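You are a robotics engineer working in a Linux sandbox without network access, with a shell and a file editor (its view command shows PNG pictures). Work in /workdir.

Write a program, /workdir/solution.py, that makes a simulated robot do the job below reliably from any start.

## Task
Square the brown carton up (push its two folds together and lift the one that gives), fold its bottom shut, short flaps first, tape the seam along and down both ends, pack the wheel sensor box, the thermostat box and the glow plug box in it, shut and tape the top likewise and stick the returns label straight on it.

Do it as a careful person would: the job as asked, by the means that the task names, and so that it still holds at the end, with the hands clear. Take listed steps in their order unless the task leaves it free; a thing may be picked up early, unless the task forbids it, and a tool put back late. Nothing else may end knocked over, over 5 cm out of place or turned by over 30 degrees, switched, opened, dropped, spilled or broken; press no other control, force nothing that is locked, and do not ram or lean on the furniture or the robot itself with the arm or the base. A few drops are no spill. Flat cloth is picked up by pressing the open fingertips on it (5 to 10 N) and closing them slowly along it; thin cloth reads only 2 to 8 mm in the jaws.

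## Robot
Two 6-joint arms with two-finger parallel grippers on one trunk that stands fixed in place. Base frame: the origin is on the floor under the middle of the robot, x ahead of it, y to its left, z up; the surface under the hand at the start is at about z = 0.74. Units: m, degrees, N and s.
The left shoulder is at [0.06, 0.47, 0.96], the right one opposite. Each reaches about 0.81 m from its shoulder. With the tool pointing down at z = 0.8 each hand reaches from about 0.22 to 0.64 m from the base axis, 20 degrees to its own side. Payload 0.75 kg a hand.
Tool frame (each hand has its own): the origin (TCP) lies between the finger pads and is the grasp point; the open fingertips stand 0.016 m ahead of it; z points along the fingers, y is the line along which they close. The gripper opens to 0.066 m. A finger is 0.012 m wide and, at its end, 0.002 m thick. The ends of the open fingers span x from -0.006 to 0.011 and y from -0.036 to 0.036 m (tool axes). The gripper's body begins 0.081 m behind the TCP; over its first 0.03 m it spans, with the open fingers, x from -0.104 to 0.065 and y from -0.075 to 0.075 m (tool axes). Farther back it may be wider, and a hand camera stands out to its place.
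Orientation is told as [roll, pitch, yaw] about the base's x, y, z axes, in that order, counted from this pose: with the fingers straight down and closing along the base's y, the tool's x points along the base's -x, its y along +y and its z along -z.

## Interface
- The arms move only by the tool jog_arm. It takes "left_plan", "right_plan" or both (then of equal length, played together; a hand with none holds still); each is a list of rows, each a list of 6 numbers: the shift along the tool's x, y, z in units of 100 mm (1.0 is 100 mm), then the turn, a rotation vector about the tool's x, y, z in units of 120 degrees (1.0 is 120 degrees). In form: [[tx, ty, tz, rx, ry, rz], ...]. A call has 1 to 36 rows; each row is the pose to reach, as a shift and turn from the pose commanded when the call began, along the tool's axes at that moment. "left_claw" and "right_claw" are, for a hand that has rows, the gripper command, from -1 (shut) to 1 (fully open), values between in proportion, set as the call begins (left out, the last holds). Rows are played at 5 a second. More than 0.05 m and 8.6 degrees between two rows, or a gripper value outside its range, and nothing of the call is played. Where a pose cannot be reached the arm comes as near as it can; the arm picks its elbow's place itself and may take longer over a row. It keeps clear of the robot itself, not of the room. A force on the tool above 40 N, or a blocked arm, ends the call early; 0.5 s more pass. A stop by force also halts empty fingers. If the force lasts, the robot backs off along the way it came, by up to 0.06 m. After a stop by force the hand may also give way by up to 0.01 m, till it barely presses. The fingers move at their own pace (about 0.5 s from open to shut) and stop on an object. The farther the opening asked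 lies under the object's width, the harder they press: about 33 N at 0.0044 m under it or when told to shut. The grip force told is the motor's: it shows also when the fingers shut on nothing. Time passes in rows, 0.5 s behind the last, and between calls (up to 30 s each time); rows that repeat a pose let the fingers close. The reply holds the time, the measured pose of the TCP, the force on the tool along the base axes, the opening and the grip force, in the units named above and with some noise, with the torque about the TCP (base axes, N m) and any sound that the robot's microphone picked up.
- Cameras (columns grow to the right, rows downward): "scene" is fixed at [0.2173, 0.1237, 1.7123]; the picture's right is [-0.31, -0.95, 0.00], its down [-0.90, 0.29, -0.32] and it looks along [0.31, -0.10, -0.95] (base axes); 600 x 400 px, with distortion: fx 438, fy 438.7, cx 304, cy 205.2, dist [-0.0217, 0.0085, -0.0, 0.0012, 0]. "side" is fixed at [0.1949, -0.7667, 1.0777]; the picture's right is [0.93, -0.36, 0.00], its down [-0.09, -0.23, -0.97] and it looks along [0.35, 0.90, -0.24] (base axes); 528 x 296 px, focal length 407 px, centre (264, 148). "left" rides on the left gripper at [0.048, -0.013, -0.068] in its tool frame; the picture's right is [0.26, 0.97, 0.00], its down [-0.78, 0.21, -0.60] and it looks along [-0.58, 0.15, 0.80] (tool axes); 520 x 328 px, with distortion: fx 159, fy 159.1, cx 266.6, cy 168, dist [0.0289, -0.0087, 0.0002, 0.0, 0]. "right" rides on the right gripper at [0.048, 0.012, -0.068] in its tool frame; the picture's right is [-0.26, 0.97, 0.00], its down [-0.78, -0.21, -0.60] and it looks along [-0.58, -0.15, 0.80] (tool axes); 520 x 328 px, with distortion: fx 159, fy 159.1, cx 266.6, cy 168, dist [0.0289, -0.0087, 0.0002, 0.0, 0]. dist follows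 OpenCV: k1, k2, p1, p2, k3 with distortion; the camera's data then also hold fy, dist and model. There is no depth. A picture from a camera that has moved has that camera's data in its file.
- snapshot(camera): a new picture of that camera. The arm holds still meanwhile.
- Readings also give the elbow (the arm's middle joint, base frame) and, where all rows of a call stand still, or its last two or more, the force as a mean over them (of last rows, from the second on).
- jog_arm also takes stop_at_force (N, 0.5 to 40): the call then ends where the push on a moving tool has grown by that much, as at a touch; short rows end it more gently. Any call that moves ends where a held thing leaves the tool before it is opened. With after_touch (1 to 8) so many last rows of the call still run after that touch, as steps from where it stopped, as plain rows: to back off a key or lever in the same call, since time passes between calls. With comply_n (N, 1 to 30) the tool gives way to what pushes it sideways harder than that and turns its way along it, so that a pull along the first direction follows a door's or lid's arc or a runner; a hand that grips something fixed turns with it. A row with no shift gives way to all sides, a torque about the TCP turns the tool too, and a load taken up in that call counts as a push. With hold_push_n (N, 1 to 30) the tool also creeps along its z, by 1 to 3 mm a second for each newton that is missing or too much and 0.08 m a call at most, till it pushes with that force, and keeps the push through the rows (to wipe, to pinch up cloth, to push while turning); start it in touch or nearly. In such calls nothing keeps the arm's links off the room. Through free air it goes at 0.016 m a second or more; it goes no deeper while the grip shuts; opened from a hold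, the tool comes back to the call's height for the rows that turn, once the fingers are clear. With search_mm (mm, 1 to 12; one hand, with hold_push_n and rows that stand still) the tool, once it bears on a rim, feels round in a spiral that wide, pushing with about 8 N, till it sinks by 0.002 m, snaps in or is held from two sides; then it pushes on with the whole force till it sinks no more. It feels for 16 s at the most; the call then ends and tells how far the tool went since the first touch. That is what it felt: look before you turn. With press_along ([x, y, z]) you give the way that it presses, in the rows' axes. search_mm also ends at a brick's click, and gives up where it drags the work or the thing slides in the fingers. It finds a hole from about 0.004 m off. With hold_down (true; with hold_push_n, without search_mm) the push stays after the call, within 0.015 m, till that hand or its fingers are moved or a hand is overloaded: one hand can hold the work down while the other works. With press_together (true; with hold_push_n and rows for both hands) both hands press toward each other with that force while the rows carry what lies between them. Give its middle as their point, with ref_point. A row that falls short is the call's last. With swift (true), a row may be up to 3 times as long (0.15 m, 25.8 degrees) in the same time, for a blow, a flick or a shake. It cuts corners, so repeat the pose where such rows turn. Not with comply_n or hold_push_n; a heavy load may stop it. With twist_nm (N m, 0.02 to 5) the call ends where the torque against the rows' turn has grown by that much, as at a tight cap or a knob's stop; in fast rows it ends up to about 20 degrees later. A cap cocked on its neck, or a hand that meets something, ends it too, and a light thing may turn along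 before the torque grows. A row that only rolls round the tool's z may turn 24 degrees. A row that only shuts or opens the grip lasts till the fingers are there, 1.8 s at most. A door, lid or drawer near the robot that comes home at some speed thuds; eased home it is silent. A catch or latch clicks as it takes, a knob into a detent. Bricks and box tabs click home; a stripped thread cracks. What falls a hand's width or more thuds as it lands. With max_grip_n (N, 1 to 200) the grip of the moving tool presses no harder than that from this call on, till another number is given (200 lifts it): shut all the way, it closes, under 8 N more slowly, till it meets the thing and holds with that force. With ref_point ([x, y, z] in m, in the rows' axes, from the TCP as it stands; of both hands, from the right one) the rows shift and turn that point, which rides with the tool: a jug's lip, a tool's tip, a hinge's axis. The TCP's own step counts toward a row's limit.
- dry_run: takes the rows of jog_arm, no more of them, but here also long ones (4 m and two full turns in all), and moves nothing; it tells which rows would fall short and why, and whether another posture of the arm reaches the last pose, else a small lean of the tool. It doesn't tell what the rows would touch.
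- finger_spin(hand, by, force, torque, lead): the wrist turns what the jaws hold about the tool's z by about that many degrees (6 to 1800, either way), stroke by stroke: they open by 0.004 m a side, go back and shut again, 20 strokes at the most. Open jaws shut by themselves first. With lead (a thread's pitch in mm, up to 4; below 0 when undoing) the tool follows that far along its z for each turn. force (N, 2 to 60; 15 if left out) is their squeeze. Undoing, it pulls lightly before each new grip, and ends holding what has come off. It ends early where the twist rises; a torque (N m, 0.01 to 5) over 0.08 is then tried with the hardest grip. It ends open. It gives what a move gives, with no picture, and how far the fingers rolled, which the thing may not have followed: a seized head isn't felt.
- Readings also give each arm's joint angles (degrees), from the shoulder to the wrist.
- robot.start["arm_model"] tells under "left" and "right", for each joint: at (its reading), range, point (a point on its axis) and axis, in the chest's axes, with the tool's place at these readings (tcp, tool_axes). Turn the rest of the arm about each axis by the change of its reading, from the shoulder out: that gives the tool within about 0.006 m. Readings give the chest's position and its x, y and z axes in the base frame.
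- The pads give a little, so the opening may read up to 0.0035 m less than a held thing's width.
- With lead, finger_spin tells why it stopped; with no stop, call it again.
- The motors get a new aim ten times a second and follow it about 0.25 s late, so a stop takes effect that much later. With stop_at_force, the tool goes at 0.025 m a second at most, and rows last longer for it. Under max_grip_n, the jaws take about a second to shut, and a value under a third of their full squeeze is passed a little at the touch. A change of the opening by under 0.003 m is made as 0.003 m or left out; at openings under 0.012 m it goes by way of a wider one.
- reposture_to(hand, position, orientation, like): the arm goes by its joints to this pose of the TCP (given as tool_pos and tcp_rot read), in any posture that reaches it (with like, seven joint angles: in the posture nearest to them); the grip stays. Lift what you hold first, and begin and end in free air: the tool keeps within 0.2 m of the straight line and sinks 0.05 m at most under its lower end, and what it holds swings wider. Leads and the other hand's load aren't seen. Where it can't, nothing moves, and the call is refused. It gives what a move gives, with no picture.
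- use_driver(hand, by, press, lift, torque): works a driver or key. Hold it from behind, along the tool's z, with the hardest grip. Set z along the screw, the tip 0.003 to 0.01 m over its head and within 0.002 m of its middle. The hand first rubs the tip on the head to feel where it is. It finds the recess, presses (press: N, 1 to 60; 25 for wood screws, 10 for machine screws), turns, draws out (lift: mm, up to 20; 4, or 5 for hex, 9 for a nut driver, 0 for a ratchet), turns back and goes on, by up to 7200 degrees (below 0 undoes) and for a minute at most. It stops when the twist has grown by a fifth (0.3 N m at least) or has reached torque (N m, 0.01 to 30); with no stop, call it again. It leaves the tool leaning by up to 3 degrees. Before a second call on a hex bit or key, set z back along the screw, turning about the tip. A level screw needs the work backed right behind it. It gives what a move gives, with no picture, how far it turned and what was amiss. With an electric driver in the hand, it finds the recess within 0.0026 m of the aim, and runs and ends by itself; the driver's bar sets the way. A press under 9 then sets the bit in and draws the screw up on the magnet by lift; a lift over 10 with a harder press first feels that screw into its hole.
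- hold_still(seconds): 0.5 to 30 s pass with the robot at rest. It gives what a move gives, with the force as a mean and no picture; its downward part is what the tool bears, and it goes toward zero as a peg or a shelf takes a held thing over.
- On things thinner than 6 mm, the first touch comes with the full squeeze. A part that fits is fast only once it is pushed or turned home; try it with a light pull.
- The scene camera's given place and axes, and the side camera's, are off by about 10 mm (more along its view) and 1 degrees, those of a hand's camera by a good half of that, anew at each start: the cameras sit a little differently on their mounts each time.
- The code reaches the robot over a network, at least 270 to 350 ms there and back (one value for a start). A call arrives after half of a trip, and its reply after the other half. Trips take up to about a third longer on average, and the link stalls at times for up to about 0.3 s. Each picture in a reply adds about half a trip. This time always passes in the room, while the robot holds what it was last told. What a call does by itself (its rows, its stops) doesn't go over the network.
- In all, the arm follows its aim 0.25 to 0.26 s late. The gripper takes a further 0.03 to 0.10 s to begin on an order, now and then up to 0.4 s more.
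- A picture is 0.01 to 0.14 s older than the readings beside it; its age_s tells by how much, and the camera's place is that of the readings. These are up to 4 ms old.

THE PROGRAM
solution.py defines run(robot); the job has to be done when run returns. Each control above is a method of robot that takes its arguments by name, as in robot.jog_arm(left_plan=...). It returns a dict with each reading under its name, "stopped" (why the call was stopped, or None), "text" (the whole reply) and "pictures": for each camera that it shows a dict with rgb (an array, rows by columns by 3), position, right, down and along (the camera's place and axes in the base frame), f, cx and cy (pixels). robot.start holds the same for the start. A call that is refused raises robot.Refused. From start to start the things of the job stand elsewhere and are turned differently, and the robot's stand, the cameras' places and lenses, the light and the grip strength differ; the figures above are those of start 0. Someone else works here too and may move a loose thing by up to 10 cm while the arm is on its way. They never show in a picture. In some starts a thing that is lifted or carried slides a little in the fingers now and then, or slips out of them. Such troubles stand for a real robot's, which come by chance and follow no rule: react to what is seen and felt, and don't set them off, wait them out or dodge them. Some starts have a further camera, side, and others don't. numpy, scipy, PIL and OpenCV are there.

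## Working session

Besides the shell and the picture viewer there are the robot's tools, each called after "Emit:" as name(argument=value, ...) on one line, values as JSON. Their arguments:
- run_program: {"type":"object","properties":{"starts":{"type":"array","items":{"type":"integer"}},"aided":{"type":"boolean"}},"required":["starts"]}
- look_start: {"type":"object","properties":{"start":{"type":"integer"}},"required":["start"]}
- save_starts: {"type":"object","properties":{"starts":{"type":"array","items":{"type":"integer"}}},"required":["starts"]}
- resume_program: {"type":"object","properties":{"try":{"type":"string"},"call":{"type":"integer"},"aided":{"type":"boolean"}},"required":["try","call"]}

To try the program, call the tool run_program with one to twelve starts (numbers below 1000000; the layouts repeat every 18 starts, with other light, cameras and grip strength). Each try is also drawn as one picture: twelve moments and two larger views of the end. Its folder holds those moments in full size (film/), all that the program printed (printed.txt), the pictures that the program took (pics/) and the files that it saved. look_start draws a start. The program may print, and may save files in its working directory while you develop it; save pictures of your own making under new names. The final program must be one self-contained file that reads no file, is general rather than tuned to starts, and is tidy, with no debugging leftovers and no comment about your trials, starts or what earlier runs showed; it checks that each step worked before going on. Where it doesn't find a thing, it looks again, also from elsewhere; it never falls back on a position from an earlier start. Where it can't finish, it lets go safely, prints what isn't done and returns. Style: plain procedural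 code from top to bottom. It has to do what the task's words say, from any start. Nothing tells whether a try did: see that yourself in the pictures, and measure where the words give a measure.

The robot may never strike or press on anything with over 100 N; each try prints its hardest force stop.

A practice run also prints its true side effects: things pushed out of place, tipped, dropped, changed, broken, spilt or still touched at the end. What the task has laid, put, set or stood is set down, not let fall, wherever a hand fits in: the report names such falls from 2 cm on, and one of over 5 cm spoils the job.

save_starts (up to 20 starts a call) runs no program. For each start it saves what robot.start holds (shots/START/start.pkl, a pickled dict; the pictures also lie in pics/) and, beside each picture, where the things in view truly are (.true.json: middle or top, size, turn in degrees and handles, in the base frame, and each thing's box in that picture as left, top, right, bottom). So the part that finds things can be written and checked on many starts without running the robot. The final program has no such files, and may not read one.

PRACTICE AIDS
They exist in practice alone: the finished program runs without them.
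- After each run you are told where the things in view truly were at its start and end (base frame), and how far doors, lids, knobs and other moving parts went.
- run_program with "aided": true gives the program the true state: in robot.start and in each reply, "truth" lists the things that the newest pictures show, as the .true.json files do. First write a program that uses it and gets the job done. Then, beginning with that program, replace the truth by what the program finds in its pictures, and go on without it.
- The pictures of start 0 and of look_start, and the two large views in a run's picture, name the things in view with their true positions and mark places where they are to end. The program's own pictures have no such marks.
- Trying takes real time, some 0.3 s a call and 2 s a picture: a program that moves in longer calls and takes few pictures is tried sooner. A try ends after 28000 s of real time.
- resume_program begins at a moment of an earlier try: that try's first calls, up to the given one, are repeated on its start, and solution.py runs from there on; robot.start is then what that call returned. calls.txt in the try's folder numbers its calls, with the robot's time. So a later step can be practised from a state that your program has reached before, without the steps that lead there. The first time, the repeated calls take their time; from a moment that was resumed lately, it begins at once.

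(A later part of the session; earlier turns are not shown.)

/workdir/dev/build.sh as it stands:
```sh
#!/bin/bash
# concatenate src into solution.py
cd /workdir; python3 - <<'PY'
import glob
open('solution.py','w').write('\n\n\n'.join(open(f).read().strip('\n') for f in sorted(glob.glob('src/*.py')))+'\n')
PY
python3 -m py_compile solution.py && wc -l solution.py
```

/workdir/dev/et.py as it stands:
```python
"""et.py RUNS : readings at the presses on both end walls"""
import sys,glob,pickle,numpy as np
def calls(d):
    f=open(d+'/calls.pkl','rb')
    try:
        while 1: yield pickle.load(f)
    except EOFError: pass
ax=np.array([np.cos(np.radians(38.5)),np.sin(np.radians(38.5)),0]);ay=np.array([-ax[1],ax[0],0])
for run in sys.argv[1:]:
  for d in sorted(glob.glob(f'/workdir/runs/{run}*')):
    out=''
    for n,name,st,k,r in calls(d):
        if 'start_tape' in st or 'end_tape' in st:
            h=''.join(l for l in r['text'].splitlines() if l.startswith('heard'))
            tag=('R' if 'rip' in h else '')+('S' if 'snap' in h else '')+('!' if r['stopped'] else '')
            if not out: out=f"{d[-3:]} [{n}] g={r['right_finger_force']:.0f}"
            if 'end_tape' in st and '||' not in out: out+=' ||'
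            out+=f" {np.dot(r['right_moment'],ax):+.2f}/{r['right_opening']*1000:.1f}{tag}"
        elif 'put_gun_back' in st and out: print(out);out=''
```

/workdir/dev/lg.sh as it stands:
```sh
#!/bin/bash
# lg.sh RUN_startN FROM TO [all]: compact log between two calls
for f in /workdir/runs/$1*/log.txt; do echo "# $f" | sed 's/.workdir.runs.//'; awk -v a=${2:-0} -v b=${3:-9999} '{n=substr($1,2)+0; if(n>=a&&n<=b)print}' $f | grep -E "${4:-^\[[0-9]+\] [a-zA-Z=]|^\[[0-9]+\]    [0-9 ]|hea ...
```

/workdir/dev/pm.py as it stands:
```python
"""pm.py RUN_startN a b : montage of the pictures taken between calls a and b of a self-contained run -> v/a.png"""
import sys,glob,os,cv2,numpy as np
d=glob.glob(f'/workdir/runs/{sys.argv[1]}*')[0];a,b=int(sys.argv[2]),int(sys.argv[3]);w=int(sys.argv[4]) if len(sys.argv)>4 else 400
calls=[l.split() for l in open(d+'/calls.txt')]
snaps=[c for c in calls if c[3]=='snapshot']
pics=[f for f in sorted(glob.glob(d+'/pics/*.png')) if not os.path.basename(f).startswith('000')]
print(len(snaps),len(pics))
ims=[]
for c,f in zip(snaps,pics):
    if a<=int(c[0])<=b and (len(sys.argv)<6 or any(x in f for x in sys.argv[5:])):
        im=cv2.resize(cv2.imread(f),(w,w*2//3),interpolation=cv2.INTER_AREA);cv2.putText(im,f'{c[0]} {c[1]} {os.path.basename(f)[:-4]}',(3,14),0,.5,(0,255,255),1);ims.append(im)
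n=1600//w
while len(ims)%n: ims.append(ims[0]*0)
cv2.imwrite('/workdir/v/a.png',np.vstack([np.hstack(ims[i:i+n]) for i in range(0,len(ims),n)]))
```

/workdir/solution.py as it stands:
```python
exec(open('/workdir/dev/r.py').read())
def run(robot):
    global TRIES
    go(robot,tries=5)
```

Emit:
run_program(starts=[520,512,518,600,601,602,603,604], aided=true)

```text
start 520: the program ran to its end; ended at 1451 s after 554 calls; force stops 0; side effects: none; picture: runs/141_start520/film.png
truly, at the start (base frame, m): brown carton middle [0.48, 0.065, 0.742], turned -90.0 degrees; wheel sensor box middle [0.377, 0.229, 0.758], turned 0.0 degrees; brown carton inside top [0.435, 0.065, 0.828], turned -90.0 degrees; thermostat box middle [0.437, 0.324, 0.76], turned -152.0 degrees; glow plug box middle [0.59, 0.281, 0.754], turned -174.0 degrees; returns label middle [0.405, -0.33, 0.815], turned -90.0 degrees; brown carton left bottom flap middle [0.39, 0.1, 0.749], turned to 0.0 degrees (shut 90.0, open 0.0); brown carton left wall middle [0.48, 0.1, 0.749], turned to 2.0 degrees (shut 90.0, open 0.0); brown carton back bottom flap middle [0.386, -0.105, 0.752], turned to 0.0 degrees (shut 90.0, open 0.0); brown carton front bottom flap middle [0.386, 0.065, 0.742], turned to 0.0 degrees (shut 90.0, open 0.0); brown carton left top flap middle [0.57, 0.1, 0.749], turned to 0.0 degrees (shut 90.0, open 0.0); brown carton back wall middle [0.48, -0.105, 0.752], turned to 178.0 degrees (shut 90.0, open 0.0); brown carton front top flap middle [0.574, 0.065, 0.742], turned to 0.0 degrees (shut 90.0, open 0.0); label feeder middle [0.431, -0.33, 0.777], turned -90.0 degrees; brown carton back top flap middle [0.574, -0.105, 0.752], turned to 0.0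 degrees (shut 90.0, open 0.0); brown carton right top flap middle [0.57, -0.14, 0.745], turned to -0.0 degrees (shut 90.0, open 0.0)
truly, at the end (base frame, m): brown carton middle [0.499, -0.007, 0.792], turned -49.0 degrees; returns label middle [0.4, -0.097, 0.845], turned -141.0 degrees; label feeder middle [0.431, -0.33, 0.777], turned -90.0 degrees; brown carton back wall middle [0.371, -0.125, 0.792], turned to 92.1 degrees (shut 90.0, open 0.0); brown carton back top flap middle [0.404, -0.097, 0.843], turned to 90.2 degrees (shut 90.0, open 0.0)
truly, parts that move: brown carton left bottom flap turns from 90 (shut) to 0 (open) degrees: 0 at the start, -0.7 to 153.4 on the way, 89.7 at the end; brown carton left wall turns from 90 (shut) to 0 (open) degrees: 2 at the start, 2 to 135 on the way, 87.9 at the end; brown carton back bottom flap turns from 90 (shut) to 0 (open) degrees: 0 at the start, -0.8 to 90.3 on the way, 90 at the end; brown carton front bottom flap turns from 90 (shut) to 0 (open) degrees: 0 at the start, -3.6 to 90.3 on the way, 90 at the end; brown carton left top flap turns from 90 (shut) to 0 (open) degrees: 0 at the start, -0.9 to 151.2 on the way, 91.9 at the end; brown carton back wall turns from 90 (shut) to 0 (open) degrees: 178 at the start, 45 to 178 on the way, 92.1 at the end; brown carton front top flap turns from 90 (shut) to 0 (open) degrees: 0 at the start, -0.8 to 90.3 on the way, 90.2 at the end; brown carton back top flap turns from 90 (shut) to 0 (open) degrees: 0 at the start, -3.3 to 90.3 on the way, 90.2 at the end
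[436] Trouble while shutting and taping the top: the tape does not lie all along the seam and down both ends.
[554] The carton is packed, taped and labelled.

start 512: the program ran to its end; ended at 1326 s after 501 calls; force stops 0; side effects: none; picture: runs/141_start512/film.png
truly, at the start (base frame, m): brown carton middle [0.473, 0.172, 0.742], turned -88.0 degrees; wheel sensor box middle [0.354, 0.37, 0.758], turned -91.0 degrees; brown carton inside top [0.429, 0.17, 0.828], turned -88.0 degrees; thermostat box middle [0.605, 0.369, 0.76], turned 118.0 degrees; glow plug box middle [0.477, 0.395, 0.754], turned 152.0 degrees; returns label middle [0.416, -0.338, 0.815], turned -116.0 degrees; brown carton back bottom flap middle [0.384, -0.001, 0.752], turned to 0.0 degrees (shut 90.0, open 0.0); brown carton right bottom flap middle [0.389, -0.036, 0.745], turned to -0.0 degrees (shut 90.0, open 0.0); brown carton front bottom flap middle [0.379, 0.169, 0.742], turned to 0.0 degrees (shut 90.0, open 0.0); brown carton back wall middle [0.478, 0.002, 0.752], turned to 178.0 degrees (shut 90.0, open 0.0); brown carton left bottom flap middle [0.382, 0.204, 0.749], turned to 0.0 degrees (shut 90.0, open 0.0); brown carton left wall middle [0.472, 0.207, 0.749], turned to 2.0 degrees (shut 90.0, open 0.0); brown carton left top flap middle [0.562, 0.209, 0.749], turned to 0.0 degrees (shut 90.0, open 0.0); brown carton back top flap middle [0.572, 0.005, 0.752], turned to 0.0 degrees (shut 90.0, open 0.0); brown carton front top flap middle [0.567, 0.174, 0.742], turned to 0.0 degrees (shut 90.0, open 0.0); label feeder middle [0.439, -0.35, 0.777], turned -116.0 degrees
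truly, at the end (base frame, m): brown carton middle [0.503, 0.001, 0.792], turned -50.0 degrees; wheel sensor box middle [0.4, -0.098, 0.765], turned 130.0 degrees; brown carton inside top [0.437, -0.056, 0.748], turned -50.0 degrees; thermostat box middle [0.482, -0.026, 0.765], turned 131.0 degrees; glow plug box middle [0.437, -0.059, 0.761], turned 131.0 degrees; returns label middle [0.407, -0.087, 0.845], turned -142.0 degrees; label feeder middle [0.439, -0.35, 0.777], turned -116.0 degrees; brown carton back wall middle [0.375, -0.117, 0.792], turned to 92.2 degrees (shut 90.0, open 0.0); brown carton back top flap middle [0.408, -0.089, 0.843], turned to 90.2 degrees (shut 90.0, open 0.0)
truly, parts that move: brown carton back bottom flap turns from 90 (shut) to 0 (open) degrees: 0 at the start, 0 to 90.3 on the way, 90 at the end; brown carton right bottom flap turns from 90 (shut) to 0 (open) degrees: -0 at the start, -1.9 to 146.6 on the way, 89.7 at the end; brown carton front bottom flap turns from 90 (shut) to 0 (open) degrees: 0 at the start, 0 to 90.3 on the way, 90 at the end; brown carton back wall turns from 90 (shut) to 0 (open) degrees: 178 at the start, 45 to 178 on the way, 92.2 at the end; brown carton left bottom flap turns from 90 (shut) to 0 (open) degrees: 0 at the start, -0.8 to 152.8 on the way, 89.7 at the end; brown carton left wall turns from 90 (shut) to 0 (open) degrees: 2 at the start, 2 to 135 on the way, 87.8 at the end; brown carton left top flap turns from 90 (shut) to 0 (open) degrees: 0 at the start, -0.7 to 151.8 on the way, 92.3 at the end; brown carton back top flap turns from 90 (shut) to 0 (open) degrees: 0 at the start, -2.9 to 90.3 on the way, 90.2 at the end
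[501] The carton is packed, taped and labelled.

start 518: the program ran to its end; ended at 1382 s after 522 calls; force stops 0; side effects: none; picture: runs/141_start518/film.png
truly, at the start (base frame, m): brown carton middle [0.471, 0.049, 0.742], turned -95.0 degrees; wheel sensor box middle [0.401, 0.359, 0.758], turned -11.0 degrees; brown carton inside top [0.427, 0.053, 0.828], turned -95.0 degrees; thermostat box middle [0.42, 0.247, 0.76], turned 171.0 degrees; glow plug box middle [0.532, 0.361, 0.754], turned -124.0 degrees; returns label middle [0.415, -0.321, 0.815], turned -92.0 degrees; brown carton back bottom flap middle [0.362, -0.112, 0.752], turned to 0.0 degrees (shut 90.0, open 0.0); brown carton front bottom flap middle [0.378, 0.058, 0.742], turned to 0.0 degrees (shut 90.0, open 0.0); brown carton right bottom flap middle [0.362, -0.147, 0.745], turned to -0.0 degrees (shut 90.0, open 0.0); brown carton left bottom flap middle [0.385, 0.092, 0.749], turned to 0.0 degrees (shut 90.0, open 0.0); brown carton back wall middle [0.455, -0.12, 0.752], turned to 178.0 degrees (shut 90.0, open 0.0); brown carton left wall middle [0.475, 0.084, 0.749], turned to 2.0 degrees (shut 90.0, open 0.0); brown carton back top flap middle [0.549, -0.129, 0.752], turned to 0.0 degrees (shut 90.0, open 0.0); brown carton front top flap middle [0.565, 0.04, 0.742], turned to 0.0 degrees (shut 90.0, open 0.0); brown carton left top flap middle [0.564, 0.075, 0.749], turned to 0.0 degrees (shut 90.0, open 0.0); label feeder middle [0.441, -0.322, 0.777], turned -92.0 degrees
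truly, at the end (base frame, m): brown carton middle [0.501, -0.002, 0.792], turned -50.0 degrees; wheel sensor box middle [0.393, -0.093, 0.765], turned -50.0 degrees; brown carton inside top [0.434, -0.057, 0.748], turned -50.0 degrees; thermostat box middle [0.473, -0.022, 0.765], turned 131.0 degrees; glow plug box middle [0.435, -0.061, 0.761], turned 129.0 degrees; returns label middle [0.403, -0.088, 0.845], turned -140.0 degrees; label feeder middle [0.441, -0.322, 0.777], turned -92.0 degrees; brown carton back wall middle [0.372, -0.118, 0.792], turned to 92.1 degrees (shut 90.0, open 0.0); brown carton back top flap middle [0.405, -0.09, 0.843], turned to 90.3 degrees (shut 90.0, open 0.0)
truly, parts that move: brown carton back bottom flap turns from 90 (shut) to 0 (open) degrees: 0 at the start, -0.2 to 90.3 on the way, 90 at the end; brown carton front bottom flap turns from 90 (shut) to 0 (open) degrees: 0 at the start, -0.8 to 90.3 on the way, 90 at the end; brown carton right bottom flap turns from 90 (shut) to 0 (open) degrees: -0 at the start, -0 to 147.1 on the way, 89.7 at the end; brown carton left bottom flap turns from 90 (shut) to 0 (open) degrees: 0 at the start, 0 to 147.5 on the way, 89.7 at the end; brown carton back wall turns from 90 (shut) to 0 (open) degrees: 178 at the start, 45 to 178 on the way, 92.1 at the end; brown carton left wall turns from 90 (shut) to 0 (open) degrees: 2 at the start, 2 to 135 on the way, 87.9 at the end; brown carton back top flap turns from 90 (shut) to 0 (open) degrees: 0 at the start, -3.1 to 90.3 on the way, 90.3 at the end; brown carton front top flap turns from 90 (shut) to 0 (open) degrees: 0 at the start, 0 to 90.3 on the way, 90.2 at the end
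[522] The carton is packed, taped and labelled.

start 600: the program ran to its end; ended at 1445 s after 530 calls; force stops 0; side effects: none; picture: runs/141_start600/film.png
truly, at the start (base frame, m): brown carton middle [0.431, 0.033, 0.742], turned -82.0 degrees; wheel sensor box middle [0.364, 0.289, 0.758], turned 73.0 degrees; brown carton inside top [0.387, 0.027, 0.828], turned -82.0 degrees; thermostat box middle [0.494, 0.258, 0.76], turned -63.0 degrees; glow plug box middle [0.68, 0.249, 0.754], turned 13.0 degrees; returns label middle [0.43, -0.346, 0.815], turned -77.0 degrees; brown carton back bottom flap middle [0.361, -0.148, 0.752], turned to 0.0 degrees (shut 90.0, open 0.0); brown carton left bottom flap middle [0.338, 0.055, 0.749], turned to 0.0 degrees (shut 90.0, open 0.0); brown carton left wall middle [0.427, 0.067, 0.749], turned to 2.0 degrees (shut 90.0, open 0.0); brown carton front bottom flap middle [0.339, 0.02, 0.742], turned to 0.0 degrees (shut 90.0, open 0.0); brown carton back wall middle [0.454, -0.136, 0.752], turned to 178.0 degrees (shut 90.0, open 0.0); brown carton left top flap middle [0.516, 0.08, 0.749], turned to 0.0 degrees (shut 90.0, open 0.0); brown carton front top flap middle [0.524, 0.045, 0.742], turned to 0.0 degrees (shut 90.0, open 0.0); brown carton back top flap middle [0.547, -0.123, 0.752], turned to 0.0 degrees (shut 90.0, open 0.0); label feeder middle [0.455, -0.34, 0.777], turned -77.0 degrees
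truly, at the end (base frame, m): brown carton middle [0.501, 0.007, 0.792], turned -50.0 degrees; wheel sensor box middle [0.395, -0.087, 0.765], turned -49.0 degrees; brown carton inside top [0.435, -0.049, 0.748], turned -50.0 degrees; thermostat box middle [0.478, -0.02, 0.765], turned -50.0 degrees; glow plug box middle [0.436, -0.054, 0.761], turned -50.0 degrees; returns label middle [0.407, -0.084, 0.845], turned -141.0 degrees; label feeder middle [0.455, -0.34, 0.777], turned -77.0 degrees; brown carton back wall middle [0.372, -0.11, 0.792], turned to 92.2 degrees (shut 90.0, open 0.0); brown carton back top flap middle [0.405, -0.082, 0.843], turned to 90.2 degrees (shut 90.0, open 0.0); red tape gun middle [0.625, -0.435, 0.769], turned -94.0 degrees
truly, parts that move: brown carton back bottom flap turns from 90 (shut) to 0 (open) degrees: 0 at the start, -1.6 to 90.3 on the way, 90 at the end; brown carton left bottom flap turns from 90 (shut) to 0 (open) degrees: 0 at the start, -1.6 to 153 on the way, 89.7 at the end; brown carton left wall turns from 90 (shut) to 0 (open) degrees: 2 at the start, 2 to 135 on the way, 87.8 at the end; brown carton front bottom flap turns from 90 (shut) to 0 (open) degrees: 0 at the start, -2.4 to 90.3 on the way, 90 at the end; brown carton back wall turns from 90 (shut) to 0 (open) degrees: 178 at the start, 45 to 178 on the way, 92.2 at the end; brown carton left top flap turns from 90 (shut) to 0 (open) degrees: 0 at the start, -1 to 149.2 on the way, 90.7 at the end; brown carton front top flap turns from 90 (shut) to 0 (open) degrees: 0 at the start, -3.1 to 90.3 on the way, 90.2 at the end; brown carton back top flap turns from 90 (shut) to 0 (open) degrees: 0 at the start, -3.4 to 90.3 on the way, 90.2 at the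 end
[530] The carton is packed, taped and labelled.

start 601: the program ran to its end; ended at 1288 s after 497 calls; force stops 0; side effects: none; picture: runs/141_start601/film.png
truly, at the start (base frame, m): brown carton middle [0.455, 0.062, 0.742], turned -83.0 degrees; wheel sensor box middle [0.353, 0.289, 0.758], turned 137.0 degrees; brown carton inside top [0.41, 0.056, 0.828], turned -83.0 degrees; thermostat box middle [0.455, 0.259, 0.76], turned -87.0 degrees; glow plug box middle [0.413, 0.416, 0.754], turned 74.0 degrees; returns label middle [0.31, -0.367, 0.815], turned -94.0 degrees; brown carton back bottom flap middle [0.382, -0.119, 0.752], turned to 0.0 degrees (shut 90.0, open 0.0); brown carton right bottom flap middle [0.391, -0.153, 0.745], turned to -0.0 degrees (shut 90.0, open 0.0); brown carton back wall middle [0.476, -0.107, 0.752], turned to 178.0 degrees (shut 90.0, open 0.0); brown carton front bottom flap middle [0.362, 0.05, 0.742], turned to 0.0 degrees (shut 90.0, open 0.0); brown carton left bottom flap middle [0.361, 0.085, 0.749], turned to 0.0 degrees (shut 90.0, open 0.0); brown carton left wall middle [0.45, 0.096, 0.749], turned to 2.0 degrees (shut 90.0, open 0.0); brown carton back top flap middle [0.569, -0.096, 0.752], turned to 0.0 degrees (shut 90.0, open 0.0); brown carton front top flap middle [0.548, 0.073, 0.742], turned to 0.0 degrees (shut 90.0, open 0.0); label feeder middle [0.336, -0.368, 0.777], turned -94.0 degrees; brown carton left top flap middle [0.54, 0.107, 0.749], turned to 0.0 degrees (shut 90.0, open 0.0)
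truly, at the end (base frame, m): brown carton middle [0.496, 0.0, 0.792], turned -51.0 degrees; glow plug box middle [0.428, -0.057, 0.761], turned -52.0 degrees; returns label middle [0.399, -0.084, 0.846], turned -142.0 degrees; label feeder middle [0.336, -0.368, 0.777], turned -94.0 degrees; red tape gun middle [0.527, -0.449, 0.769], turned -104.0 degrees; brown carton back wall middle [0.364, -0.113, 0.792], turned to 92.2 degrees (shut 90.0, open 0.0); brown carton back top flap middle [0.398, -0.086, 0.843], turned to 90.2 degrees (shut 90.0, open 0.0)
truly, parts that move: brown carton back bottom flap turns from 90 (shut) to 0 (open) degrees: 0 at the start, 0 to 90.3 on the way, 90 at the end; brown carton right bottom flap turns from 90 (shut) to 0 (open) degrees: -0 at the start, -0 to 147.3 on the way, 89.7 at the end; brown carton back wall turns from 90 (shut) to 0 (open) degrees: 178 at the start, 45 to 178 on the way, 92.2 at the end; brown carton front bottom flap turns from 90 (shut) to 0 (open) degrees: 0 at the start, -0.1 to 90.3 on the way, 90 at the end; brown carton left bottom flap turns from 90 (shut) to 0 (open) degrees: 0 at the start, 0 to 151.3 on the way, 89.8 at the end; brown carton left wall turns from 90 (shut) to 0 (open) degrees: 2 at the start, 2 to 135 on the way, 87.8 at the end; brown carton back top flap turns from 90 (shut) to 0 (open) degrees: 0 at the start, -2.9 to 90.3 on the way, 90.2 at the end; brown carton front top flap turns from 90 (shut) to 0 (open) degrees: 0 at the start, -0.6 to 90.3 on the way, 90.2 at the end
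[327] Trouble while packing the glow plug box: stopped in row 13 (left hand): the force on the tool changed by as much as was asked; the
[497] The carton is packed, taped and labelled.

start 602: the program ran to its end; ended at 1279 s after 487 calls; force stops 0; side effects: none; picture: runs/141_start602/film.png
truly, at the start (base frame, m): brown carton middle [0.473, 0.172, 0.742], turned -88.0 degrees; wheel sensor box middle [0.354, 0.37, 0.758], turned -91.0 degrees; brown carton inside top [0.429, 0.171, 0.828], turned -88.0 degrees; thermostat box middle [0.605, 0.369, 0.76], turned 118.0 degrees; glow plug box middle [0.477, 0.395, 0.754], turned 152.0 degrees; returns label middle [0.416, -0.338, 0.815], turned -116.0 degrees; brown carton back bottom flap middle [0.384, -0.001, 0.752], turned to 0.0 degrees (shut 90.0, open 0.0); brown carton right bottom flap middle [0.389, -0.036, 0.745], turned to -0.0 degrees (shut 90.0, open 0.0); brown carton back wall middle [0.478, 0.002, 0.752], turned to 178.0 degrees (shut 90.0, open 0.0); brown carton left bottom flap middle [0.382, 0.204, 0.749], turned to 0.0 degrees (shut 90.0, open 0.0); brown carton left wall middle [0.472, 0.207, 0.749], turned to 2.0 degrees (shut 90.0, open 0.0); brown carton right wall middle [0.479, -0.033, 0.745], turned to 2.0 degrees (shut 90.0, open 0.0); brown carton front bottom flap middle [0.379, 0.169, 0.742], turned to 0.0 degrees (shut 90.0, open 0.0); brown carton left top flap middle [0.562, 0.21, 0.749], turned to 0.0 degrees (shut 90.0, open 0.0); brown carton front top flap middle [0.567, 0.175, 0.742], turned to 0.0 degrees (shut 90.0, open 0.0); brown carton back top flap middle [0.572, 0.005, 0.752], turned to 0.0 degrees (shut 90.0, open 0.0)
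truly, at the end (base frame, m): brown carton middle [0.508, 0.002, 0.792], turned -51.0 degrees; returns label middle [0.408, -0.079, 0.845], turned -142.0 degrees; label feeder middle [0.439, -0.35, 0.777], turned -116.0 degrees; brown carton back wall middle [0.376, -0.111, 0.792], turned to 92.2 degrees (shut 90.0, open 0.0)
truly, parts that move: brown carton back bottom flap turns from 90 (shut) to 0 (open) degrees: 0 at the start, 0 to 90.3 on the way, 90 at the end; brown carton right bottom flap turns from 90 (shut) to 0 (open) degrees: -0 at the start, -0.7 to 146.7 on the way, 89.7 at the end; brown carton back wall turns from 90 (shut) to 0 (open) degrees: 178 at the start, 45.5 to 178 on the way, 92.2 at the end; brown carton left bottom flap turns from 90 (shut) to 0 (open) degrees: 0 at the start, -0.3 to 153.4 on the way, 89.7 at the end; brown carton left wall turns from 90 (shut) to 0 (open) degrees: 2 at the start, 2 to 134.5 on the way, 87.8 at the end; brown carton right wall turns from 90 (shut) to 0 (open) degrees: 2 at the start, 2 to 134.5 on the way, 87.8 at the end; brown carton front bottom flap turns from 90 (shut) to 0 (open) degrees: 0 at the start, 0 to 90.3 on the way, 90 at the end; brown carton left top flap turns from 90 (shut) to 0 (open) degrees: 0 at the start, 0 to 148.6 on the way, 90.3 at the end
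[327] Trouble while packing the glow plug box: stopped in row 4 (left hand): the held thing left the tool; the commanded pose is now the
[487] The carton is packed, taped and labelled.

start 603: the program ran to its end; ended at 1277 s after 470 calls; force stops 0; side effects: none; picture: runs/141_start603/film.png
truly, at the start (base frame, m): wheel sensor box middle [0.595, 0.383, 0.758], turned -8.0 degrees; brown carton inside top [0.435, 0.065, 0.828], turned -90.0 degrees; thermostat box middle [0.481, 0.369, 0.76], turned -150.0 degrees; glow plug box middle [0.596, 0.251, 0.754], turned -46.0 degrees; returns label middle [0.405, -0.33, 0.815], turned -90.0 degrees; brown carton left bottom flap middle [0.39, 0.1, 0.749], turned to 0.0 degrees (shut 90.0, open 0.0); brown carton front bottom flap middle [0.386, 0.065, 0.742], turned to 0.0 degrees (shut 90.0, open 0.0); brown carton left wall middle [0.48, 0.1, 0.749], turned to 2.0 degrees (shut 90.0, open 0.0); brown carton left top flap middle [0.57, 0.1, 0.749], turned to 0.0 degrees (shut 90.0, open 0.0); brown carton back bottom flap middle [0.386, -0.105, 0.752], turned to 0.0 degrees (shut 90.0, open 0.0); brown carton right bottom flap middle [0.39, -0.14, 0.745], turned to -0.0 degrees (shut 90.0, open 0.0); brown carton front top flap middle [0.574, 0.065, 0.742], turned to 0.0 degrees (shut 90.0, open 0.0); brown carton back wall middle [0.48, -0.105, 0.752], turned to 178.0 degrees (shut 90.0, open 0.0); label feeder middle [0.431, -0.33, 0.777], turned -90.0 degrees; brown carton back top flap middle [0.574, -0.105, 0.752], turned to 0.0 degrees (shut 90.0, open 0.0)
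truly, at the end (base frame, m): brown carton middle [0.499, 0.006, 0.792], turned -51.0 degrees; wheel sensor box middle [0.389, -0.085, 0.765], turned -52.0 degrees; brown carton inside top [0.431, -0.048, 0.748], turned -51.0 degrees; thermostat box middle [0.472, -0.015, 0.765], turned 129.0 degrees; glow plug box middle [0.433, -0.054, 0.761], turned -52.0 degrees; returns label middle [0.401, -0.077, 0.845], turned -140.0 degrees; label feeder middle [0.431, -0.33, 0.777], turned -90.0 degrees; brown carton back wall middle [0.367, -0.107, 0.792], turned to 92.2 degrees (shut 90.0, open 0.0); red tape gun middle [0.621, -0.408, 0.769], turned -96.0 degrees
truly, parts that move: brown carton left bottom flap turns from 90 (shut) to 0 (open) degrees: 0 at the start, -0.5 to 153.3 on the way, 89.7 at the end; brown carton front bottom flap turns from 90 (shut) to 0 (open) degrees: 0 at the start, 0 to 90.3 on the way, 90 at the end; brown carton left wall turns from 90 (shut) to 0 (open) degrees: 2 at the start, 2 to 135 on the way, 87.8 at the end; brown carton left top flap turns from 90 (shut) to 0 (open) degrees: 0 at the start, -0.1 to 144.9 on the way, 89.9 at the end; brown carton back bottom flap turns from 90 (shut) to 0 (open) degrees: 0 at the start, 0 to 90.3 on the way, 90 at the end; brown carton right bottom flap turns from 90 (shut) to 0 (open) degrees: -0 at the start, -0.3 to 147.2 on the way, 89.7 at the end; brown carton front top flap turns from 90 (shut) to 0 (open) degrees: 0 at the start, 0 to 90.3 on the way, 90.2 at the end; brown carton back wall turns from 90 (shut) to 0 (open) degrees: 178 at the start, 45 to 178 on the way, 92.2 at the end
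[470] The carton is packed, taped and labelled.

start 604: the program ran to its end; ended at 1296 s after 501 calls; force stops 0; side effects: none; picture: runs/141_start604/film.png
truly, at the start (base frame, m): wheel sensor box middle [0.423, 0.237, 0.758], turned -172.0 degrees; brown carton inside top [0.435, 0.065, 0.828], turned -90.0 degrees; thermostat box middle [0.47, 0.325, 0.76], turned -157.0 degrees; glow plug box middle [0.597, 0.332, 0.754], turned -98.0 degrees; returns label middle [0.405, -0.33, 0.815], turned -90.0 degrees; brown carton back bottom flap middle [0.386, -0.105, 0.752], turned to 0.0 degrees (shut 90.0, open 0.0); brown carton back wall middle [0.48, -0.105, 0.752], turned to 178.0 degrees (shut 90.0, open 0.0); brown carton front bottom flap middle [0.386, 0.065, 0.742], turned to 0.0 degrees (shut 90.0, open 0.0); brown carton left bottom flap middle [0.39, 0.1, 0.749], turned to 0.0 degrees (shut 90.0, open 0.0); brown carton left wall middle [0.48, 0.1, 0.749], turned to 2.0 degrees (shut 90.0, open 0.0); brown carton back top flap middle [0.574, -0.105, 0.752], turned to 0.0 degrees (shut 90.0, open 0.0); brown carton right top flap middle [0.57, -0.14, 0.745], turned to -0.0 degrees (shut 90.0, open 0.0); brown carton left top flap middle [0.57, 0.1, 0.749], turned to 0.0 degrees (shut 90.0, open 0.0); label feeder middle [0.431, -0.33, 0.777], turned -90.0 degrees; brown carton front top flap middle [0.574, 0.065, 0.742], turned to 0.0 degrees (shut 90.0, open 0.0)
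truly, at the end (base frame, m): brown carton middle [0.498, 0.009, 0.792], turned -51.0 degrees; wheel sensor box middle [0.39, -0.078, 0.765], turned 129.0 degrees; brown carton inside top [0.431, -0.045, 0.748], turned -51.0 degrees; thermostat box middle [0.476, -0.018, 0.765], turned 129.0 degrees; glow plug box middle [0.433, -0.051, 0.761], turned 129.0 degrees; returns label middle [0.401, -0.077, 0.845], turned -142.0 degrees; label feeder middle [0.431, -0.33, 0.777], turned -90.0 degrees; brown carton back wall middle [0.367, -0.104, 0.792], turned to 92.1 degrees (shut 90.0, open 0.0)
truly, parts that move: brown carton back bottom flap turns from 90 (shut) to 0 (open) degrees: 0 at the start, 0 to 90.3 on the way, 90 at the end; brown carton back wall turns from 90 (shut) to 0 (open) degrees: 178 at the start, 45 to 178 on the way, 92.1 at the end; brown carton front bottom flap turns from 90 (shut) to 0 (open) degrees: 0 at the start, -1.1 to 90.3 on the way, 90 at the end; brown carton left bottom flap turns from 90 (shut) to 0 (open) degrees: 0 at the start, -0.3 to 153.3 on the way, 89.7 at the end; brown carton left wall turns from 90 (shut) to 0 (open) degrees: 2 at the start, 2 to 135 on the way, 87.9 at the end; brown carton back top flap turns from 90 (shut) to 0 (open) degrees: 0 at the start, -3.7 to 90.3 on the way, 90.2 at the end; brown carton right top flap turns from 90 (shut) to 0 (open) degrees: -0 at the start, -0.5 to 146.9 on the way, 89.9 at the end; brown carton left top flap turns from 90 (shut) to 0 (open) degrees: 0 at the start, -0.4 to 148.9 on the way, 90.5 at the end
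[501] The carton is packed, taped and labelled.
```

```bash
cd /workdir && dev/build.sh && cmp solution.py dev/solution_140.py; python3 dev/et.py 141; grep -E "in hand gun|^\[[0-9]+\] tape" runs/141_start520/log.txt | cut -c1-200
```

```text
1983 solution.py
512 [163] g=33 +0.04/21.7 -0.88/23.2R || +0.28/21.7 +0.30/21.7 +0.84/22.5R +0.63/22.5 +0.90/22.5 +0.89/22.7 +0.90/23.0S +0.24/23.0 +0.22/22.2
512 [419] g=33 +0.03/21.7 -0.79/23.5R || +0.25/21.7 +0.21/21.7 +0.84/22.7R +0.84/22.7 +1.00/22.7R +1.02/23.0 +0.97/23.0S +0.22/22.7 +0.19/22.2
518 [163] g=31 +0.04/21.8 -0.96/23.8R || +0.24/21.8 +0.28/21.8 +0.82/22.1R +0.67/22.1 +0.86/22.1 +0.94/22.4R +0.79/22.4S +0.22/22.7 +0.13/22.7
518 [441] g=31 +0.10/21.8 -0.97/24.1R || +0.27/21.8 +0.28/21.8 +0.91/23.5R +0.78/23.5 +0.90/23.5 +0.92/23.5 +0.94/23.5S +0.22/23.5 +0.15/23.0
520 [160] g=31 +0.06/22.0 -0.90/23.8R || +0.24/22.0 +0.30/22.0 -0.39/22.0R -0.21/22.0 +0.14/22.0 +0.32/22.0 +0.45/22.0 +0.73/23.0RS +0.25/22.0RS +0.24/22.0
520 [393] g=31 +0.03/22.0 -0.92/23.8R || +0.29/22.0 +0.34/22.0 +0.81/23.0R +0.73/23.0 +0.93/23.0 +0.95/23.0 +0.95/23.0S +0.18/23.0 +0.18/22.3
520 [472] g=31 +0.08/22.0 -0.98/23.8R || +0.32/22.0 +0.31/22.0 +0.79/23.4R +0.67/23.4R +0.91/23.4R +0.95/23.4R +1.03/23.4S +0.23/23.0 +0.17/22.7
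600 [185] g=33 +0.03/21.8 -1.01/23.2R || +0.26/21.8 +0.27/21.8 +0.72/22.4R +0.66/22.4 +0.68/22.4 +0.84/22.4R +0.83/22.4S +0.24/22.4 +0.20/22.4
600 [450] g=32 +0.08/21.8 -0.89/23.8R || +0.26/21.8 +0.29/21.8 +0.74/23.2R +0.69/23.2R +0.83/23.2 +0.89/23.2S +0.26/22.4 +0.20/22.4
601 [163] g=26 +0.04/21.8 -0.86/25.7R || +0.33/21.6 +0.34/21.6 +0.84/24.7R +0.63/24.7 +0.73/24.7 +0.82/25.0 +0.80/25.0S +0.27/23.8 +0.23/22.8
601 [416] g=26 +0.06/21.8 -0.86/25.7R || +0.27/21.8 +0.28/21.8 +0.90/25.2R +0.72/25.2 +0.84/25.2 +0.87/25.2 +0.81/25.4S +0.23/23.8 +0.18/23.3
602 [164] g=33 +0.00/21.8 -0.92/23.5R || +0.30/21.8 +0.27/21.8 +0.64/22.6R +0.70/22.6R +0.81/22.6 +0.82/22.6 +0.98/22.6S +0.22/22.6 +0.22/22.4
602 [405] g=33 +0.05/21.8 -0.93/23.5R || +0.25/21.8 +0.27/21.8 +0.80/22.8R +0.70/23.0 +0.88/23.0R +0.93/23.0 +0.84/23.1S +0.25/23.0 +0.15/22.4
603 [160] g=33 +0.08/21.8 -0.83/23.6R || +0.26/21.8 +0.30/21.8 +0.63/23.1R +0.63/23.1 +0.78/23.1 +0.65/23.1 +0.88/23.1S +0.27/22.3 +0.20/21.9
603 [389] g=33 -0.01/21.8 -0.95/23.5R || +0.31/21.8 +0.27/21.8 +0.88/22.8R +0.84/23.0R +0.88/23.0 +0.98/23.0 +0.85/23.1S +0.26/22.3 +0.16/21.9
604 [185] g=33 +0.01/21.8 -0.93/23.4R || +0.24/21.8 +0.31/21.8 +0.67/22.6R +0.64/22.6R +0.72/22.6 +0.71/22.6 +0.81/22.6S +0.24/22.6 +0.21/22.6
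604 [419] g=33 +0.02/21.8 -1.03/23.4R || +0.24/21.8 +0.32/21.8 +0.88/22.6R +0.71/22.6 +0.90/22.6 +0.98/22.6 +0.92/22.6S +0.20/22.6 +0.18/22.2
[159] in hand gun (-1,-0,-0) (-0,-0,-0)  true-est (-5,-0,-3) yaw 14 tilt 88
[165] in hand gun (4,0,2) (-0,1,360)  true-est (-3,0,-2) yaw -1 tilt 91
[173] in hand gun (-1,-0,-5) (-0,-2,0)  true-est (-4,-2,1) yaw -1 tilt 88
[200] tape [np.float64(1.0), np.float64(1.0), np.float64(1.0)]
[392] in hand gun (-1,-0,2) (-0,0,-0)  true-est (-6,1,-3) yaw 14 tilt 89
[398] in hand gun (3,-0,12) (-0,4,360)  true-est (-5,1,-1) yaw 3 tilt 94
[406] in hand gun (1,-0,5) (-0,2,0)  true-est (-6,-1,2) yaw -1 tilt 91
[432] tape [np.float64(1.0), np.float64(1.0), np.float64(0.25)]
[471] in hand gun (4,0,9) (-0,3,-0)  true-est (-3,2,-1) yaw -2 tilt 93
[477] in hand gun (1,-0,6) (-0,2,360)  true-est (-2,1,-1) yaw -13 tilt 93
[485] in hand gun (-0,-0,-7) (0,-2,0)  true-est (-5,-1,2) yaw 0 tilt 88
[511] tape [np.float64(1.0), np.float64(1.0), np.float64(1.0)]
```

```bash
cd /workdir && sed -n '173,192p;556,574p' runs/140_start520/calls.txt | tr '\n' ';'; echo; sed -n '454,483p' runs/140_start518/calls.txt | tr '\n' ';'; echo;  sed -n '385,437p' runs/140_start512/calls.txt | tr '\n' ';'
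```

```text
173 472.2 s snapshot;174 478.6 s jog_arm;175 479.8 s jog_arm;176 483.3 s jog_arm;177 484.8 s jog_arm;178 486.6 s jog_arm;179 488.3 s jog_arm;180 489.9 s jog_arm;181 491.6 s jog_arm;182 499.7 s jog_arm;183 505.2 s jog_arm;184 506.6 s jog_arm;185 511.2 s jog_arm;186 513.4 s jog_arm;187 515.1 s jog_arm;188 516.5 s reposture_to;189 518.9 s jog_arm;190 520.6 s jog_arm;191 522.0 s jog_arm;192 522.4 s snapshot;556 1381.7 s snapshot;557 1387.9 s jog_arm;558 1389.2 s jog_arm;559 1392.8 s jog_arm;560 1394.3 s jog_arm;561 1396.2 s jog_arm;562 1397.8 s jog_arm;563 1399.5 s jog_arm;564 1407.8 s jog_arm;565 1413.2 s jog_arm;566 1414.7 s jog_arm;567 1419.2 s jog_arm;568 1421.5 s jog_arm;569 1423.1 s jog_arm;570 1424.5 s reposture_to;571 1427.0 s jog_arm;572 1428.6 s jog_arm;573 1430.2 s jog_arm;574 1430.5 s snapshot;
454 1197.5 s snapshot;455 1204.1 s jog_arm;456 1205.3 s jog_arm;457 1209.4 s jog_arm;458 1211.7 s jog_arm;459 1215.5 s jog_arm;460 1217.2 s jog_arm;461 1220.6 s jog_arm;462 1222.9 s jog_arm;463 1226.1 s jog_arm;464 1227.9 s jog_arm;465 1231.8 s jog_arm;466 1234.2 s jog_arm;467 1237.5 s jog_arm;468 1239.9 s jog_arm;469 1241.5 s jog_arm;470 1243.2 s jog_arm;471 1244.8 s jog_arm;472 1246.5 s jog_arm;473 1254.5 s jog_arm;474 1260.4 s jog_arm;475 1261.8 s jog_arm;476 1266.2 s jog_arm;477 1268.6 s jog_arm;478 1270.3 s jog_arm;479 1271.7 s reposture_to;480 1274.3 s jog_arm;481 1276.0 s jog_arm;482 1277.6 s jog_arm;483 1277.9 s snapshot;
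```

```bash
cd /workdir && dev/lg.sh 141_start520 388 416 . | cut -c1-230; python3 dev/pm.py 141_start520 389 432 400
```

```text
# 141_start520/log.txt
[389] carton sl 0.87 (432,-55,792) 0 360 38 88 90/90/90/90 | true (426,-54,792) 0 360 38 88 92/90/90/90
[392] in hand gun (-1,-0,2) (-0,0,-0) true-est (-6,1,-3) yaw 14 tilt 89
[393] . seal:287>draw_tape:223>start_tape:179>guide_roller:170 rF=(8,3,-10) o=22.0
[395] . seal:287>draw_tape:224>guide_roller:170 rF=(-0,1,-10) o=22.0
[398] in hand gun (3,-0,12) (-0,4,360) true-est (-5,1,-1) yaw 3 tilt 94
[400] . seal:287>draw_tape:228 lF=(-1,1,-5) o=47.5
[401] . seal:287>draw_tape:229 lF=(-11,7,0) o=0.0
[402] . seal:287>draw_tape:230 lF=(-6,7,14) o=0.0
[403] . seal:287>draw_tape:231>guide_roller:170 rF=(-1,-6,4) o=22.0 heard: snap
[404] . seal:287>draw_tape:232>guide_roller:170 rF=(-2,-9,-3) o=22.0
[406] in hand gun (1,-0,5) (-0,2,0) true-est (-6,-1,2) yaw -1 tilt 91
[407] . seal:287>draw_tape:234>end_tape:198>guide_roller:170 rF=(0,-11,-1) o=22.0
[408] . seal:287>draw_tape:234>end_tape:201>guide_roller:170 rF=(-0,-10,-1) o=22.0
[410] . seal:287>draw_tape:234>end_tape:205>guide_roller:170 rF=(-3,14,-9) o=23.0
[411] . seal:287>draw_tape:234>end_tape:212>guide_roller:170 rF=(-2,14,-9) o=23.0
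[412] . seal:287>draw_tape:234>end_tape:212>guide_roller:170 rF=(-2,14,-8) o=23.0
[413] . seal:287>draw_tape:234>end_tape:212>guide_roller:170 rF=(-5,14,-7) o=23.0 heard: snap
[414] . seal:287>draw_tape:234>end_tape:213>guide_roller:170 rF=(3,10,-5) o=23.0
[415] . seal:287>draw_tape:234>end_tape:213>guide_roller:170 rF=(5,8,-7) o=22.3
[416] . seal:287>draw_tape:235 lF=(-1,0,-5) o=0.0
203 203
```

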